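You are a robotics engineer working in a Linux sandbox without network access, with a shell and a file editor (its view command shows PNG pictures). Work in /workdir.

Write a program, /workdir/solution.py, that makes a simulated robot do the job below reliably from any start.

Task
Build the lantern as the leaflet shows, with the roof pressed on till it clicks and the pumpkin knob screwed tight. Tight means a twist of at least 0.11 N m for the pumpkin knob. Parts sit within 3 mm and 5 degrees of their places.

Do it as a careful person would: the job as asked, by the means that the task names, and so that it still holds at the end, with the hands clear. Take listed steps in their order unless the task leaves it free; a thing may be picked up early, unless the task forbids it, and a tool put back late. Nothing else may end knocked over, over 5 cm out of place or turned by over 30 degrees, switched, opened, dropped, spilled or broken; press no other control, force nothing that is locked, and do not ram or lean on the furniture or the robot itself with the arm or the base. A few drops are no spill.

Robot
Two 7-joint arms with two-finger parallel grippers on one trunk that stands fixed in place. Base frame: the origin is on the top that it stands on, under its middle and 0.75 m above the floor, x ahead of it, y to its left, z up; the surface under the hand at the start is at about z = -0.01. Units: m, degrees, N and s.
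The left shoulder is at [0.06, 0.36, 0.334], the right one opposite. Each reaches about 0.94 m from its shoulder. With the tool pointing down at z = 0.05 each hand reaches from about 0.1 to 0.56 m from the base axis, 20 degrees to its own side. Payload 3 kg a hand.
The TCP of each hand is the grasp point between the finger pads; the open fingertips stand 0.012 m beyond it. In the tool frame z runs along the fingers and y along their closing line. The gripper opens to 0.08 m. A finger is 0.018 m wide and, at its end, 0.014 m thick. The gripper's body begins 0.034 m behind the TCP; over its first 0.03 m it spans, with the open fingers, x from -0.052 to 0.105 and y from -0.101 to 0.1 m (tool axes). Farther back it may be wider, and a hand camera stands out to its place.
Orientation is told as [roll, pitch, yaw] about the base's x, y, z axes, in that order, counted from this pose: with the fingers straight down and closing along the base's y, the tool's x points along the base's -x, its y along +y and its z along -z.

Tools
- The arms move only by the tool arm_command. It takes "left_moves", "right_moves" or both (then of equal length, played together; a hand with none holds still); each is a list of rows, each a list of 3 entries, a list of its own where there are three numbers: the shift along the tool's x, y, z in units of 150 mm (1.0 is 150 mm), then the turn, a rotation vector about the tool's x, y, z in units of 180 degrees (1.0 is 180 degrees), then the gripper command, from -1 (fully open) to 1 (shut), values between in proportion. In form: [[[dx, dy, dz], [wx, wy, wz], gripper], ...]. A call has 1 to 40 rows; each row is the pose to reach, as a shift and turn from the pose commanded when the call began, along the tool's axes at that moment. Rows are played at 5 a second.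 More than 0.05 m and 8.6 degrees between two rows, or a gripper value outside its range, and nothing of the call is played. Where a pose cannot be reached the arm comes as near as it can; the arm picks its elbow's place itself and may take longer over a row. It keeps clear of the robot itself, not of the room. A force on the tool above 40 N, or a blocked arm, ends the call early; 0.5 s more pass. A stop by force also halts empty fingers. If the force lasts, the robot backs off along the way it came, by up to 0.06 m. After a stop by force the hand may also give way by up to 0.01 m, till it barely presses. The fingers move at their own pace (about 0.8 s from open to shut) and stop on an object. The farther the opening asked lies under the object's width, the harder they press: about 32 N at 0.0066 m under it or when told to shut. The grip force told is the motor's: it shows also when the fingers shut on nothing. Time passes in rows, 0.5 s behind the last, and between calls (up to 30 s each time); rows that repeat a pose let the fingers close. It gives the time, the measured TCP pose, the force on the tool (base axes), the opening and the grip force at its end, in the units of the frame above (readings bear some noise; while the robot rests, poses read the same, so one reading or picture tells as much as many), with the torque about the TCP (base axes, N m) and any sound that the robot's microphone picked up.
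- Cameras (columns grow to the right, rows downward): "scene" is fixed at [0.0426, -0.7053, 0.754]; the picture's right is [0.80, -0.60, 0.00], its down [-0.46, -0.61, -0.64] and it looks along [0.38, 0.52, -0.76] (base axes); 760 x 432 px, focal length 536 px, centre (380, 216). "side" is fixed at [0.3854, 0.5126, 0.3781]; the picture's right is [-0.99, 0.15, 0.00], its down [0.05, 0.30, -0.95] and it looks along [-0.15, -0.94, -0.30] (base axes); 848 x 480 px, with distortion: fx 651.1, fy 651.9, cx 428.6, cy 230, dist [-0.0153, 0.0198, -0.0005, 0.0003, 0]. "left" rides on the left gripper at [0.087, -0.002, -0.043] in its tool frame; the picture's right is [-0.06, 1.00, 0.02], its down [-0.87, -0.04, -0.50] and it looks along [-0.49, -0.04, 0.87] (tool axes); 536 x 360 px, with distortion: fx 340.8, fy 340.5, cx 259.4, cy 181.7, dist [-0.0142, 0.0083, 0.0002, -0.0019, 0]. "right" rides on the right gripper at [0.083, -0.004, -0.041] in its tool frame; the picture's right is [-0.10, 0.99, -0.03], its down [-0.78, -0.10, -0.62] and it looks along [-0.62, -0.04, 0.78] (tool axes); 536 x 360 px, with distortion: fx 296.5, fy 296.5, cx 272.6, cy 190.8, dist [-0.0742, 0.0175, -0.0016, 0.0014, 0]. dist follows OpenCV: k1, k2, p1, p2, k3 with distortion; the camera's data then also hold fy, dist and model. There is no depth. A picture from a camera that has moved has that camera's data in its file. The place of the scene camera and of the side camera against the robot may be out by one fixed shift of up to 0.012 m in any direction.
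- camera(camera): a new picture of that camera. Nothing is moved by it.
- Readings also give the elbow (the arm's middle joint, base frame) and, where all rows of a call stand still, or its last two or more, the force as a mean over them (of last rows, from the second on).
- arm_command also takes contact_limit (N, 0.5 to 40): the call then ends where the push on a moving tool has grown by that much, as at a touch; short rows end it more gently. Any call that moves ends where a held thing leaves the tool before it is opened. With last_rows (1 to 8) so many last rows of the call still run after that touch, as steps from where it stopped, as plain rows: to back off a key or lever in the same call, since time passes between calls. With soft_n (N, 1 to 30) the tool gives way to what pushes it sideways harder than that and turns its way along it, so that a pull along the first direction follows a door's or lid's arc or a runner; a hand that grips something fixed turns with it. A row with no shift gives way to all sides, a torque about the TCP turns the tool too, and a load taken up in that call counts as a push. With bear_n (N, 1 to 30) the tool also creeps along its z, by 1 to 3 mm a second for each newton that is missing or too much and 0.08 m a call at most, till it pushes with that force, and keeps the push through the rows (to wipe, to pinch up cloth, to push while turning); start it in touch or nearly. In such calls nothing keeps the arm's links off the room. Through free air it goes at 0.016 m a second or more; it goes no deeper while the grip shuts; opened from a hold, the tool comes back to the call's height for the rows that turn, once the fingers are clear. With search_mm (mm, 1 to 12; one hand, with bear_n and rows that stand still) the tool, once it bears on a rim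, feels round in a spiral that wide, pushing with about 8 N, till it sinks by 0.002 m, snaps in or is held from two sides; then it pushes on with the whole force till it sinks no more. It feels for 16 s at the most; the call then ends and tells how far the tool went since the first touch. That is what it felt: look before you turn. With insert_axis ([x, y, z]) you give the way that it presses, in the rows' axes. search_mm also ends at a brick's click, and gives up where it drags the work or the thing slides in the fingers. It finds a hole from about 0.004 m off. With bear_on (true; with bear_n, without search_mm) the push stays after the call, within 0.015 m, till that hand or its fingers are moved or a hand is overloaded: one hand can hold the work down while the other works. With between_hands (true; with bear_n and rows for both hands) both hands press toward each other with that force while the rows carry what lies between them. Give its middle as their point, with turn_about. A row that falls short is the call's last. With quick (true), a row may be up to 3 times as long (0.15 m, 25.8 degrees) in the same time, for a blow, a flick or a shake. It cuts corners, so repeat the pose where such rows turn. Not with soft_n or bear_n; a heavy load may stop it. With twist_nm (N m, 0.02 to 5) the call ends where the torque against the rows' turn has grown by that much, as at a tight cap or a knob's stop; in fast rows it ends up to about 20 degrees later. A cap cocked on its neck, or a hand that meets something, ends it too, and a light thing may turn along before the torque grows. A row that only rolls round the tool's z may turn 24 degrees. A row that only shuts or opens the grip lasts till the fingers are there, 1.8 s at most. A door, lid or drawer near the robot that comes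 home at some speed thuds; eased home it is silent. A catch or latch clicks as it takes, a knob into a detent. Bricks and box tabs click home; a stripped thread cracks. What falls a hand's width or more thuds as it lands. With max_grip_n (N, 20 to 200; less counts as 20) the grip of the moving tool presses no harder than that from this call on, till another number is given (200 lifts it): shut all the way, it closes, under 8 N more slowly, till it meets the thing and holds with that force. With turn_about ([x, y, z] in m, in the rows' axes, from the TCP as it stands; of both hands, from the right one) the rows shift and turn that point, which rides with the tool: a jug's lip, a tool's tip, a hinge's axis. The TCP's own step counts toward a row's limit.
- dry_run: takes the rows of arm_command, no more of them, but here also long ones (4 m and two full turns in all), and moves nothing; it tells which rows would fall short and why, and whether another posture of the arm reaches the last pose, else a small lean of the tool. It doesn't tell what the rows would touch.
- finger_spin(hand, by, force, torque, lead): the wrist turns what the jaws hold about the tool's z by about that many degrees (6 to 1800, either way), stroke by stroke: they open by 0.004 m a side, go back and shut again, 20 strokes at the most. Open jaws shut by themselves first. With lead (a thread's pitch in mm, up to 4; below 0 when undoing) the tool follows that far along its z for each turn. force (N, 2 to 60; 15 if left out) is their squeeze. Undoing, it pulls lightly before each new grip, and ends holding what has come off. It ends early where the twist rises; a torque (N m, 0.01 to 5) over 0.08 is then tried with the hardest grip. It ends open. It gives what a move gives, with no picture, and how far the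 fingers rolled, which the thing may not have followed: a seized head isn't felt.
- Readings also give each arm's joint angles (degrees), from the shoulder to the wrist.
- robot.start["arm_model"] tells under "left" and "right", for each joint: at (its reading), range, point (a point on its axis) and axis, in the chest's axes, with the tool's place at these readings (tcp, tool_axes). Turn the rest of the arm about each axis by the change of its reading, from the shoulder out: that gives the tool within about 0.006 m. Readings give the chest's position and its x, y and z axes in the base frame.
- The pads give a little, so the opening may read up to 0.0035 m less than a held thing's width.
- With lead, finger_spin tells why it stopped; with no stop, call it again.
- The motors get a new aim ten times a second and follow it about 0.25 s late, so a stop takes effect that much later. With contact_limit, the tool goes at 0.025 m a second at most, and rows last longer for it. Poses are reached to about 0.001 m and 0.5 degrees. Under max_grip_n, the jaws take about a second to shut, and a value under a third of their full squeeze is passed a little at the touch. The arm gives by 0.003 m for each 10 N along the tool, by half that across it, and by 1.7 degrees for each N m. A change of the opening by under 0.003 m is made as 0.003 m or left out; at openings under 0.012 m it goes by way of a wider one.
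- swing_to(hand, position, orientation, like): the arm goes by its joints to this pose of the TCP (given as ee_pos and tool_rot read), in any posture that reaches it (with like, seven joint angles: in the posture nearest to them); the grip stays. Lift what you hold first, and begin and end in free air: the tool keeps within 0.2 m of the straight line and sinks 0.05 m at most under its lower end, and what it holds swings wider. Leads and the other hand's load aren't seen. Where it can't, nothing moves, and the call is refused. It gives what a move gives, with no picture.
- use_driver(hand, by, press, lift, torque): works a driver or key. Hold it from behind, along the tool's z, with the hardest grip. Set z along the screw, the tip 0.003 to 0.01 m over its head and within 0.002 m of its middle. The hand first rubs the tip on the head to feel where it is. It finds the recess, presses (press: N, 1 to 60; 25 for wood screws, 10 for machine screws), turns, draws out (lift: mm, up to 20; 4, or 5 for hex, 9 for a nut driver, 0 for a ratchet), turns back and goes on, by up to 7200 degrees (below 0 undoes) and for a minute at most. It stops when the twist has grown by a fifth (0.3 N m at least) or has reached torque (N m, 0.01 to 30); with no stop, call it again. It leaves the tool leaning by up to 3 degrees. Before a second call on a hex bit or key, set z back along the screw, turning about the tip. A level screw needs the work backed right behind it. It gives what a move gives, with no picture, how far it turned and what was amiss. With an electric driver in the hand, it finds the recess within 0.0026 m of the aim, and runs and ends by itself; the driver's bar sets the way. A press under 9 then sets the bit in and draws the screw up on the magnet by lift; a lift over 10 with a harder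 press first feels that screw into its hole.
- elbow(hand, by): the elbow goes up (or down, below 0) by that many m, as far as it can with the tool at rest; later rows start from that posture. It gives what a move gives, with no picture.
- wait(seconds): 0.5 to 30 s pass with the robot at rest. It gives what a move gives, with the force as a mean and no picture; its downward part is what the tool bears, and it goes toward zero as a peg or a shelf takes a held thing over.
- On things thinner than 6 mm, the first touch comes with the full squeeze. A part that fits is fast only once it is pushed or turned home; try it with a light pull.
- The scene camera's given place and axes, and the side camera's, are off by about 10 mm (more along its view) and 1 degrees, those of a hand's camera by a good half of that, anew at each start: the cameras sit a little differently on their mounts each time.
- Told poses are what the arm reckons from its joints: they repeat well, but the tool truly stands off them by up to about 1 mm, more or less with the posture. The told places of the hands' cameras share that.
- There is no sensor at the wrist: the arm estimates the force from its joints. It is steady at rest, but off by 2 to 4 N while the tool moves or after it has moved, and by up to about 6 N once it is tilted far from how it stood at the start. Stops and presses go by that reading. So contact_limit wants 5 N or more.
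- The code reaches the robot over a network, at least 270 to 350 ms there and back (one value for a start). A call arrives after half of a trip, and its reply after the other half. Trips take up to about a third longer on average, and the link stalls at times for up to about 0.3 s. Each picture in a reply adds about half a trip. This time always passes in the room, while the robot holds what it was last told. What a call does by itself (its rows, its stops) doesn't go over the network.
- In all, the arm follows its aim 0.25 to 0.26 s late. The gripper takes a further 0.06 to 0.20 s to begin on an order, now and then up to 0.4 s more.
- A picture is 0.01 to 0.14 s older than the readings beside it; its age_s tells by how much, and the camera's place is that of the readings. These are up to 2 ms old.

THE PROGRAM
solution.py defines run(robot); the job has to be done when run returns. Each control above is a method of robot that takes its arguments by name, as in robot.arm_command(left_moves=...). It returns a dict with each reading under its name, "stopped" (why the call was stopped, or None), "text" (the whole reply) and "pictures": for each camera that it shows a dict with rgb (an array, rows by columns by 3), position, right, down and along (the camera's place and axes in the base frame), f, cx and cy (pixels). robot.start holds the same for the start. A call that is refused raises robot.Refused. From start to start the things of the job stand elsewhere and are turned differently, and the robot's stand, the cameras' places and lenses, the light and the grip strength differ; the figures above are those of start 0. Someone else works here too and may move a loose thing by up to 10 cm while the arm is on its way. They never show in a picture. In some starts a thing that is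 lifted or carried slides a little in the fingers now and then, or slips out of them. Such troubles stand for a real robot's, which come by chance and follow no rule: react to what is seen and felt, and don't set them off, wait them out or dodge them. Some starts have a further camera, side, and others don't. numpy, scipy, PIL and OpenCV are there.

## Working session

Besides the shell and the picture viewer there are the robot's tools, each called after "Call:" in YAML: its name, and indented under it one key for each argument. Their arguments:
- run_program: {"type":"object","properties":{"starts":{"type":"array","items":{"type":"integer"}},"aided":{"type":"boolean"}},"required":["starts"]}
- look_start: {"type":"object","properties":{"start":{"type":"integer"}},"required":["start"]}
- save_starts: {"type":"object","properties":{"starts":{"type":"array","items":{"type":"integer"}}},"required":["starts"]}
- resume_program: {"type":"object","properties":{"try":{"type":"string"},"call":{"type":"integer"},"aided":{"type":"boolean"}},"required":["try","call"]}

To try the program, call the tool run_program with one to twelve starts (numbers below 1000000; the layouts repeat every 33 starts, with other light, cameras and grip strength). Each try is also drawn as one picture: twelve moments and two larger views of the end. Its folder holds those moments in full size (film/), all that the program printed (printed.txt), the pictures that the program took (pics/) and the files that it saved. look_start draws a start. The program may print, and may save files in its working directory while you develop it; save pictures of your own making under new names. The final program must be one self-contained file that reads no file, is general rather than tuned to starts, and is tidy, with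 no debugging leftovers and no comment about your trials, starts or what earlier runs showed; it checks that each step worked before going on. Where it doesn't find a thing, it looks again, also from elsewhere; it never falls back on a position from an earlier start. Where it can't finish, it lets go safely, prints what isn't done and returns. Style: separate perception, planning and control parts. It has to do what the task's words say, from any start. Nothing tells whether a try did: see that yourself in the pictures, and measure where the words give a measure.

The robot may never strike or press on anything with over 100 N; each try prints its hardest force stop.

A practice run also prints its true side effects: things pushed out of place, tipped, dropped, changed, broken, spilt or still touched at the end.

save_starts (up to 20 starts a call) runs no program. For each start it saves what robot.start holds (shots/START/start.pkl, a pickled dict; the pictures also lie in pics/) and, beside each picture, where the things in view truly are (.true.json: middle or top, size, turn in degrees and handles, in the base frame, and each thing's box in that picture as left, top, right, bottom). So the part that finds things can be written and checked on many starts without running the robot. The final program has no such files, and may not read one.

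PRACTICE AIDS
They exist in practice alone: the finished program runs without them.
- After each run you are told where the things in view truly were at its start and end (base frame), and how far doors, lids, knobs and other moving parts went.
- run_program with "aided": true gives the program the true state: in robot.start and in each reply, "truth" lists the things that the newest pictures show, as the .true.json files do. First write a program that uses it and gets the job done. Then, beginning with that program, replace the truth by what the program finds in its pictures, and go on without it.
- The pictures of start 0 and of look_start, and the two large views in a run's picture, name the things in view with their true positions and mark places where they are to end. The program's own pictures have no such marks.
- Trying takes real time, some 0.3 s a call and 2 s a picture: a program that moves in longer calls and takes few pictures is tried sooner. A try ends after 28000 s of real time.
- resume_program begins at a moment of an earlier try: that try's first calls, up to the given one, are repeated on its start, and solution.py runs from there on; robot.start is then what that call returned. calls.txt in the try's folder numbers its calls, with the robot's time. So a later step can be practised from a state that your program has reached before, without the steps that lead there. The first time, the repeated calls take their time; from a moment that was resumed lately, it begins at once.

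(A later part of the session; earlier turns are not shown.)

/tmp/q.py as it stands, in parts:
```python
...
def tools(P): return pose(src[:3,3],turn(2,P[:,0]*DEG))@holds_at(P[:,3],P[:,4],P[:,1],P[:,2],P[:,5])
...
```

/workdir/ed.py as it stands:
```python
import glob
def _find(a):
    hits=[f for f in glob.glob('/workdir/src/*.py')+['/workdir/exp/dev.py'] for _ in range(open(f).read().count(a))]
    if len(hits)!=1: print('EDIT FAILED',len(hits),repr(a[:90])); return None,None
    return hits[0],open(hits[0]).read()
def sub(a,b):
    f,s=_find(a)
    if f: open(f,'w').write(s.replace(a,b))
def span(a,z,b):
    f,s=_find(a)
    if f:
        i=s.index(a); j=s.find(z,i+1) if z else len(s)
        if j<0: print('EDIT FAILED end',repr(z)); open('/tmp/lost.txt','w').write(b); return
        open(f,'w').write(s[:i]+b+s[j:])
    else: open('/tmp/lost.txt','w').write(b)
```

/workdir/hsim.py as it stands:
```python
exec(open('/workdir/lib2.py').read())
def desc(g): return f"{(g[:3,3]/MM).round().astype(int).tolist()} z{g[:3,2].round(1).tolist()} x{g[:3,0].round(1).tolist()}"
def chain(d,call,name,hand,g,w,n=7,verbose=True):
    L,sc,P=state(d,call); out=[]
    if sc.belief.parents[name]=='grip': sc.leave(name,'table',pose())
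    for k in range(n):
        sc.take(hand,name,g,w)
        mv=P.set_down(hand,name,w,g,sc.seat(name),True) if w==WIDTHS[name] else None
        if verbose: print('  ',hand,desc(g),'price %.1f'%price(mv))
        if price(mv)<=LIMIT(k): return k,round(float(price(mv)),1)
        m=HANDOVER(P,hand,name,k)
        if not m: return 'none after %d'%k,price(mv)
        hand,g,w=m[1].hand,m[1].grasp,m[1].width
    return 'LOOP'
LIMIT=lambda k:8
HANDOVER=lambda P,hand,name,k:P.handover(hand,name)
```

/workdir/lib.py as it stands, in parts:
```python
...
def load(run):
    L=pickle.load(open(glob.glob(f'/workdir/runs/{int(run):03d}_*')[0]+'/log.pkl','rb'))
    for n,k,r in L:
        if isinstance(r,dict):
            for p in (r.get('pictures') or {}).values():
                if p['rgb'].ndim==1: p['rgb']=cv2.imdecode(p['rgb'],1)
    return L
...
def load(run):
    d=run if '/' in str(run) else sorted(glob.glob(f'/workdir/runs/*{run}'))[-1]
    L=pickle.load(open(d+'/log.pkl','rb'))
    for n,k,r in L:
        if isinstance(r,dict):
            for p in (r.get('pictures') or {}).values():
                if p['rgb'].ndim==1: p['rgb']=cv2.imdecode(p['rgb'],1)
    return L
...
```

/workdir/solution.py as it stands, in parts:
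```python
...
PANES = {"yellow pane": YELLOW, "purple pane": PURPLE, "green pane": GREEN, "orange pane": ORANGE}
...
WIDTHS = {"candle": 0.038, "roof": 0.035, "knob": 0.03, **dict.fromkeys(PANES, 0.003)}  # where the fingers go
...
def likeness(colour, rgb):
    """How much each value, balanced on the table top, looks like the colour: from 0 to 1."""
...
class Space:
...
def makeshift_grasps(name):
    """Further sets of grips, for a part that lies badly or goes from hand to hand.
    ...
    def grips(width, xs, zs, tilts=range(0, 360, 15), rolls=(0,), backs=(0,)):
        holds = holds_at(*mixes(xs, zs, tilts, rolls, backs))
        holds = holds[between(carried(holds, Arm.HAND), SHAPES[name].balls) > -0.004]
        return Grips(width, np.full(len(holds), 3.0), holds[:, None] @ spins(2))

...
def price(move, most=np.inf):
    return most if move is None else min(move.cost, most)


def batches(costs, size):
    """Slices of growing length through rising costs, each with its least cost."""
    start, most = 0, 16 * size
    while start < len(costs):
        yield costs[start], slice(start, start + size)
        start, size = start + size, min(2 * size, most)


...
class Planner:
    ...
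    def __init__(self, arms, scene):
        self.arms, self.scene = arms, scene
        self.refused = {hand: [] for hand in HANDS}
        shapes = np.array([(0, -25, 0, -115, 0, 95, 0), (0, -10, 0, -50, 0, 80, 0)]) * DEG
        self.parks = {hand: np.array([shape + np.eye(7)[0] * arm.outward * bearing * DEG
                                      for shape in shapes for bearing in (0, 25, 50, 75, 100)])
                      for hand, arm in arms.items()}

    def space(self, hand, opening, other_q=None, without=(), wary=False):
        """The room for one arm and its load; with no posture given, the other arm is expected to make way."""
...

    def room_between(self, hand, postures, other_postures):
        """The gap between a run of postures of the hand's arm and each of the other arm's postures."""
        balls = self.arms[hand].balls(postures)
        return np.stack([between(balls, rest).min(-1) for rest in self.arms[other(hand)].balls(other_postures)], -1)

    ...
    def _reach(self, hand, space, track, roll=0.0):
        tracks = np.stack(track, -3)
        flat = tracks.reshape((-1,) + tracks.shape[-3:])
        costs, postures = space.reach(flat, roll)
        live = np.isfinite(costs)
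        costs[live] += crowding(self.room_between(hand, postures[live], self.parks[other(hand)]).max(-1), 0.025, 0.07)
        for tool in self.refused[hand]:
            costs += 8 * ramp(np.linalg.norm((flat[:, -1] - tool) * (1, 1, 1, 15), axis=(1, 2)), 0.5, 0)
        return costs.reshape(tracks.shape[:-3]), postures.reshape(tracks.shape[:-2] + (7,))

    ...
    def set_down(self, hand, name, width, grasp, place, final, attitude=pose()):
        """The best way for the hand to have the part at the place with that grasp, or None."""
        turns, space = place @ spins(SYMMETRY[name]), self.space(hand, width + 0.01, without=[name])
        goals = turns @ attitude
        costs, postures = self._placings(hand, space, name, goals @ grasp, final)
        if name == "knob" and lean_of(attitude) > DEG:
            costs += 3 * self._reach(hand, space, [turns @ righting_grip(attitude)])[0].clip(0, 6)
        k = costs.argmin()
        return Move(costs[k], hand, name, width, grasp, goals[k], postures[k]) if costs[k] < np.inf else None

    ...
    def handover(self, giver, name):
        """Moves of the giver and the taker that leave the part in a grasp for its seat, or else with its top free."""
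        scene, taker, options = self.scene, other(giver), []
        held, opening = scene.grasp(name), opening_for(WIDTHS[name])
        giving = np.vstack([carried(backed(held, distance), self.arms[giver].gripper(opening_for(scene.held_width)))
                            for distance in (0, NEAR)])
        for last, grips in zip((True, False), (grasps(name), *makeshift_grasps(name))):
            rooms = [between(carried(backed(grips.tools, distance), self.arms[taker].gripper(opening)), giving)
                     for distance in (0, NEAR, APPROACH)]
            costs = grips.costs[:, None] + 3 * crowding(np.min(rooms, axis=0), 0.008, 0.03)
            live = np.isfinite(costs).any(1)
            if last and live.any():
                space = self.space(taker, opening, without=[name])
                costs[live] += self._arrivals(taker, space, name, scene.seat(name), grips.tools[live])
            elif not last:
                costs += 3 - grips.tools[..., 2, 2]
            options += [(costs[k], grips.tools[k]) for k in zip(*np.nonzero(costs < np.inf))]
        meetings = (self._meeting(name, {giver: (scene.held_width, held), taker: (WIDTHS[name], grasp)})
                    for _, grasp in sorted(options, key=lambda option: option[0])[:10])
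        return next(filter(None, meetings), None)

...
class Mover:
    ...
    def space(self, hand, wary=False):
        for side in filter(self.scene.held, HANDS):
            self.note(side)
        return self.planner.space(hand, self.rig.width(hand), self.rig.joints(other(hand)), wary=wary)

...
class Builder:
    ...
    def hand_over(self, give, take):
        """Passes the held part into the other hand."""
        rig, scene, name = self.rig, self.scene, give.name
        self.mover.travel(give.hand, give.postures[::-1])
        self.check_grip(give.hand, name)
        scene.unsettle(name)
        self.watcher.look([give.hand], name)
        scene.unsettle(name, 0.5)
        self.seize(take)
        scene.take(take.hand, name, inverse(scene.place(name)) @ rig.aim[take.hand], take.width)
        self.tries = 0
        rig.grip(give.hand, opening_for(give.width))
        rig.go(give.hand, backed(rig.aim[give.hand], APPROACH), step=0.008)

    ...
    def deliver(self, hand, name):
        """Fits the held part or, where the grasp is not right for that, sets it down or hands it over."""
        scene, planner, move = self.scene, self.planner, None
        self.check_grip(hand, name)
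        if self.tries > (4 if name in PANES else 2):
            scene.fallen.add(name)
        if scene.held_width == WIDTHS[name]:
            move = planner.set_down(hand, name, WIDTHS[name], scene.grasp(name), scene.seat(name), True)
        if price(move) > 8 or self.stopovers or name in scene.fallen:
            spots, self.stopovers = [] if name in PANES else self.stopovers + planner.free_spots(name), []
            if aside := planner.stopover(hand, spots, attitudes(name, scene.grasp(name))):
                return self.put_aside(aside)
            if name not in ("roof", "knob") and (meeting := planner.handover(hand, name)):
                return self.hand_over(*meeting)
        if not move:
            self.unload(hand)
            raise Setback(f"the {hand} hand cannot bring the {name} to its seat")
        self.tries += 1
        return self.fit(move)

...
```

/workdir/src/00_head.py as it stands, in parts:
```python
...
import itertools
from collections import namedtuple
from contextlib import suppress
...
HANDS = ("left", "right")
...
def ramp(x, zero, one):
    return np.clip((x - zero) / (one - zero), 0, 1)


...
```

```bash
cd /workdir && grep -n "import" src/00_head.py; cat > /tmp/e.py <<'E'
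from ed import *
sub('from collections import namedtuple','from collections import defaultdict, namedtuple')
sub('''def batches(costs, size):''','''def likeness(tools, poses):
    """For each tool pose, how many of the given poses it is close to; those a little way off count in part."""
    return sum(ramp(np.linalg.norm((tools - one) * (1, 1, 1, 15), axis=(-2, -1)), 0.5, 0) for one in poses)


def batches(costs, size):''')
sub('''        for tool in self.refused[hand]:
            costs += 8 * ramp(np.linalg.norm((flat[:, -1] - tool) * (1, 1, 1, 15), axis=(1, 2)), 0.5, 0)
''','''        costs += 8 * likeness(flat[:, -1], self.refused[hand])
''')
sub('''        self.refused = {hand: [] for hand in HANDS}
''','''        self.refused = {hand: [] for hand in HANDS}
        self.given_up = defaultdict(list)  # for a hand and a part, the grasps out of which it was handed over
''')
sub('''    def room_between(self, hand, postures, other_postures):''','''    def setting_space(self, hand, name, width):
        """The room for setting a part down and easing the fingers off it."""
        return self.space(hand, width + 0.01, without=[name])

    def room_between(self, hand, postures, other_postures):''')
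sub('''self.space(hand, width + 0.01, without=[name])
        goals''','''self.setting_space(hand, name, width)
        goals''')
sub('''space = self.space(taker, opening, without=[name])''','''space = self.setting_space(taker, name, WIDTHS[name])''')
sub('''0.008, 0.03)
            live = np.isfinite(costs).any(1)
''','''0.008, 0.03)
            costs += 3 * likeness(grips.tools, self.given_up[taker, name])
            live = np.isfinite(costs).any(1)
''')
sub('''take.width)
        self.tries = 0
''','''take.width)
        self.planner.given_up[give.hand, name].append(give.grasp)
        self.tries = 0
''')
sub('''        if price(move) > 8 or self.stopovers or name in scene.fallen:''','''        if price(move) > 8 + 4 * len(planner.given_up[hand, name]) or self.stopovers or name in scene.fallen:''')
E
PYTHONPATH=. python3 /tmp/e.py && ./mk && awk 'length>120' solution.py
python3 - <<'E'
s=open('/workdir/hsim.py').read()
s=s.replace("if price(mv)<=LIMIT(k)","if price(mv)<=8+4*len(P.given_up[hand,name])").replace("        hand,g,w=m[1]","        P.given_up[hand,name].append(g)\n        hand,g,w=m[1]")
open('/workdir/hsim.py','w').write(s)
E
cat > /tmp/t9.py <<'E'
exec(open('/workdir/hsim.py').read())
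import os,functools
hand=sys.argv[1]; rng=np.random.default_rng(len(hand))
E_=makeshift_grasps('yellow pane')[1]; T=E_.tools.reshape(-1,4,4)
print(hand,[chain('047_start245',121,'yellow pane',hand,g,E_.width,9,False) for g in T[::3]],flush=True)
best={}
for f in sorted(glob.glob('runs/04[1-9]*/fits.pkl')+glob.glob('runs/05[0-6]*/fits.pkl')):
    d=f.split('/')[1]
    if 'is built' in open(f'runs/{d}/printed.txt').read(): best[int(d.split('start')[1])%33]=d
for lay,d in sorted(best.items()):
    S=pickle.load(open(f'runs/{d}/fits.pkl','rb'))[1]; res=[]
    for name in rng.choice(PANES,2,replace=False):
        name=str(name); calls=[s[0] for s in S if s[1]==name and s[2]['parents'][name]=='grip']
        if calls: res.append(chain(d,calls[-1],name,hand,T[rng.integers(len(T))],E_.width,9,False))
    print(lay,res,end=' | ',flush=True)
E
(timeout 560 python3 /tmp/t9.py right > /tmp/o0 2>&1 & timeout 560 python3 /tmp/t9.py left > /tmp/o1 2>&1; wait); cat /tmp/o0; echo; cat /tmp/o1
```

```text
6:import itertools
7:from collections import namedtuple
8:from contextlib import suppress
10:import cv2
11:import numpy as np
12:from scipy import ndimage
13:from scipy.optimize import linear_sum_assignment
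14:from scipy.spatial import ConvexHull, cKDTree
15:from scipy.spatial.transform import Rotation
right [(1, 1.4), (1, 1.4), (2, 2.0), (2, 2.0), (2, 2.0), (2, 2.0), (1, 1.4)]
Traceback (most recent call last):
  File "numpy/random/_generator.pyx", line 859, in numpy.random._generator.Generator.choice
TypeError: 'dict' object cannot be interpreted as an integer

The above exception was the direct cause of the following exception:

Traceback (most recent call last):
  File "/tmp/t9.py", line 12, in <module>
    for name in rng.choice(PANES,2,replace=False):
                ~~~~~~~~~~^^^^^^^^^^^^^^^^^^^^^^^
  File "numpy/random/_generator.pyx", line 861, in numpy.random._generator.Generator.choice
ValueError: a must be a sequence or an integer, not <class 'dict'>

left [(1, 2.1), (1, 2.1), (2, 0.5), (2, 0.5), (2, 0.5), (2, 0.5), (1, 2.1)]
Traceback (most recent call last):
  File "numpy/random/_generator.pyx", line 859, in numpy.random._generator.Generator.choice
TypeError: 'dict' object cannot be interpreted as an integer

The above exception was the direct cause of the following exception:

Traceback (most recent call last):
  File "/tmp/t9.py", line 12, in <module>
    for name in rng.choice(PANES,2,replace=False):
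                ~~~~~~~~~~^^^^^^^^^^^^^^^^^^^^^^^
  File "numpy/random/_generator.pyx", line 861, in numpy.random._generator.Generator.choice
ValueError: a must be a sequence or an integer, not <class 'dict'>
```

```bash
cd /workdir && cat /tmp/t9.py && md5sum solution.py && ls old | tail -5 && wc -l solution.py && diff <(cat old/final_060.py) solution.py
```

```text
exec(open('/workdir/hsim.py').read())
import os,functools
hand=sys.argv[1]; rng=np.random.default_rng(len(hand))
E_=makeshift_grasps('yellow pane')[1]; T=E_.tools.reshape(-1,4,4)
print(hand,[chain('047_start245',121,'yellow pane',hand,g,E_.width,9,False) for g in T[::3]],flush=True)
best={}
for f in sorted(glob.glob('runs/04[1-9]*/fits.pkl')+glob.glob('runs/05[0-6]*/fits.pkl')):
    d=f.split('/')[1]
    if 'is built' in open(f'runs/{d}/printed.txt').read(): best[int(d.split('start')[1])%33]=d
for lay,d in sorted(best.items()):
    S=pickle.load(open(f'runs/{d}/fits.pkl','rb'))[1]; res=[]
    for name in rng.choice(PANES,2,replace=False):
        name=str(name); calls=[s[0] for s in S if s[1]==name and s[2]['parents'][name]=='grip']
        if calls: res.append(chain(d,calls[-1],name,hand,T[rng.integers(len(T))],E_.width,9,False))
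    print(lay,res,end=' | ',flush=True)
dd2d0a654e508affae19ade9db3d6f61  solution.py
t3.py
t4.py
t5.py
t6.py
t7.py
2628 solution.py
7c7
< from collections import namedtuple
---
> from collections import defaultdict, namedtuple
1567a1568,1572
> def likeness(tools, poses):
>     """For each tool pose, how many of the given poses it is close to; those a little way off count in part."""
>     return sum(ramp(np.linalg.norm((tools - one) * (1, 1, 1, 15), axis=(-2, -1)), 0.5, 0) for one in poses)
> 
> 
1595a1601
>         self.given_up = defaultdict(list)  # for a hand and a part, the grasps out of which it was handed over
1612a1619,1622
>     def setting_space(self, hand, name, width):
>         """The room for setting a part down and easing the fingers off it."""
>         return self.space(hand, width + 0.01, without=[name])
> 
1631,1632c1641
<         for tool in self.refused[hand]:
<             costs += 8 * ramp(np.linalg.norm((flat[:, -1] - tool) * (1, 1, 1, 15), axis=(1, 2)), 0.5, 0)
---
>         costs += 8 * likeness(flat[:, -1], self.refused[hand])
1692c1701
<         turns, space = place @ spins(SYMMETRY[name]), self.space(hand, width + 0.01, without=[name])
---
>         turns, space = place @ spins(SYMMETRY[name]), self.setting_space(hand, name, width)
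1774a1784
>             costs += 3 * likeness(grips.tools, self.given_up[taker, name])
1777c1787
<                 space = self.space(taker, opening, without=[name])
---
>                 space = self.setting_space(taker, name, WIDTHS[name])
2279a2290
>         self.planner.given_up[give.hand, name].append(give.grasp)
2504c2515
<         if price(move) > 8 or self.stopovers or name in scene.fallen:
---
>         if price(move) > 8 + 4 * len(planner.given_up[hand, name]) or self.stopovers or name in scene.fallen:
```

```bash
cd /workdir && sed -i 's/rng.choice(PANES,2/rng.choice(list(PANES),2/' /tmp/t9.py && ./mk && md5sum solution.py && awk 'length>120' solution.py | wc -l && grep -c DEBUG solution.py; cp solution.py old/final_061.py; ls -d old/src_* src* 2>/dev/null; (timeout 550 python3 /tmp/t9.py left > /tmp/t9l.txt 2>&1 &) ; timeout 550 python3 /tmp/t9.py right > /tmp/t9r.txt 2>&1; cat /tmp/t9l.txt; echo; cat /tmp/t9r.txt
```

```text
dd2d0a654e508affae19ade9db3d6f61  solution.py
0
0
old/src_025
old/src_033
old/src_036
old/src_037
old/src_040
old/src_042
old/src_043pre
old/src_044
old/src_052
old/src_055
old/src_060
src
left [(1, 2.1), (1, 2.1), (2, 0.5), (2, 0.5), (2, 0.5), (2, 0.5), (1, 2.1)]
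2 [(2, 0.3), (1, 1.3)] | 3 [(2, 0.4), (2, 0.3)] | 4 [(1, 2.4), (2, 0.5)] | 5 [(2, 0.4), (2, 0.4)] | 6 [(2, 0.8), (1, 2.0)] | 7 [(1, 1.3), (1, 1.2)] | 8 [(1, 1.2), (2, 0.3)] | 9 [(2, 0.4), (2, 0.4)] | 10 [(1, 1.2), (2, 0.4)] | 11 [(2, 0.4), (2, 0.3)] | 12 [(2, 0.4), (2, 2.0)] | 13 [(2, 0.3), (2, 0.3)] | 14 [(2, 0.5), (1, 1.9)] | 15 [(1, 1.2), (2, 1.1)] | 16 [(2, 1.3), (2, 0.6)] | 17 [(3, 1.5), (3, 0.9)] | 18 [(2, 0.3), (2, 0.4)] | 19 [(2, 0.8), (2, 0.4)] | 20 [(2, 0.3), (1, 1.7)] | 21 [(1, 1.2), (2, 0.3)] | 22 [(1, 1.4), (2, 0.3)] | 23 [(1, 1.2), (1, 1.3)] | 24 [(2, 0.7), (2, 0.8)] | 26 [(1, 1.7), (2, 1.0)] | 27 [(1, 1.2), (1, 1.2)] | 28 [(2, 0.4), (2, 0.3)] | 29 [(1, 2.1), (2, 0.6)] | 30 [(1, 1.2), (1, 1.3)] | 31 [(1, 1.2), (1, 1.3)] | 
right [(1, 1.4), (1, 1.4), (2, 2.0), (2, 2.0), (2, 2.0), (2, 2.0), (1, 1.4)]
2 [(1, 1.2), (2, 0.6)] | 3 [(1, 1.4), (1, 1.2)] | 4 [(2, 2.7), (1, 1.7)] | 5 [(1, 1.2), (1, 1.6)] | 6 [(2, 1.4), (2, 1.1)] | 7 [(1, 1.2), (1, 1.2)] | 8 [(2, 1.3), (2, 0.7)] | 9 [(2, 0.4), (1, 1.2)] | 10 [(2, 0.6), (2, 0.9)] | 11 [(2, 0.5), (2, 0.6)] | 12 [(3, 2.0), (2, 1.5)] | 13 [(2, 0.7), (1, 1.2)] | 14 [(1, 1.3), (1, 1.7)] | 15 [(1, 1.8), (2, 1.1)] | 16 [(1, 1.3), (1, 1.2)] | 17 [(2, 1.1), (2, 1.5)] | 18 [(2, 1.4), (2, 0.8)] | 19 [(1, 1.3), (2, 1.2)] | 20 [(2, 0.7), (1, 1.2)] | 21 [(2, 0.4), (1, 1.2)] | 22 [(1, 1.2), (2, 1.0)] | 23 [(2, 0.9), (2, 1.7)] | 24 [(2, 2.3), (2, 1.3)] | 26 [(1, 1.7), (2, 2.0)] | 27 [(2, 0.6), (1, 1.2)] | 28 [(2, 0.6), (1, 1.2)] | 29 [(2, 1.9), (1, 1.4)] | 30 [(1, 1.2), (1, 1.2)] | 31 [(2, 0.7), (1, 1.2)] | 32 [(1, 1.2), (2, 0.8)] | 
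```

```bash
cd /workdir && cp -r src old/src_061 && ls old/src_061
```

```text
00_head.py
10_shapes.py
12_parts.py
14_kinematics.py
15_robot.py
20_view.py
22_belief.py
24_search.py
25_fallen.py
26_relief.py
28_scene.py
30_space.py
31_grasps.py
32_planner.py
40_rig.py
42_mover.py
44_builder.py
```

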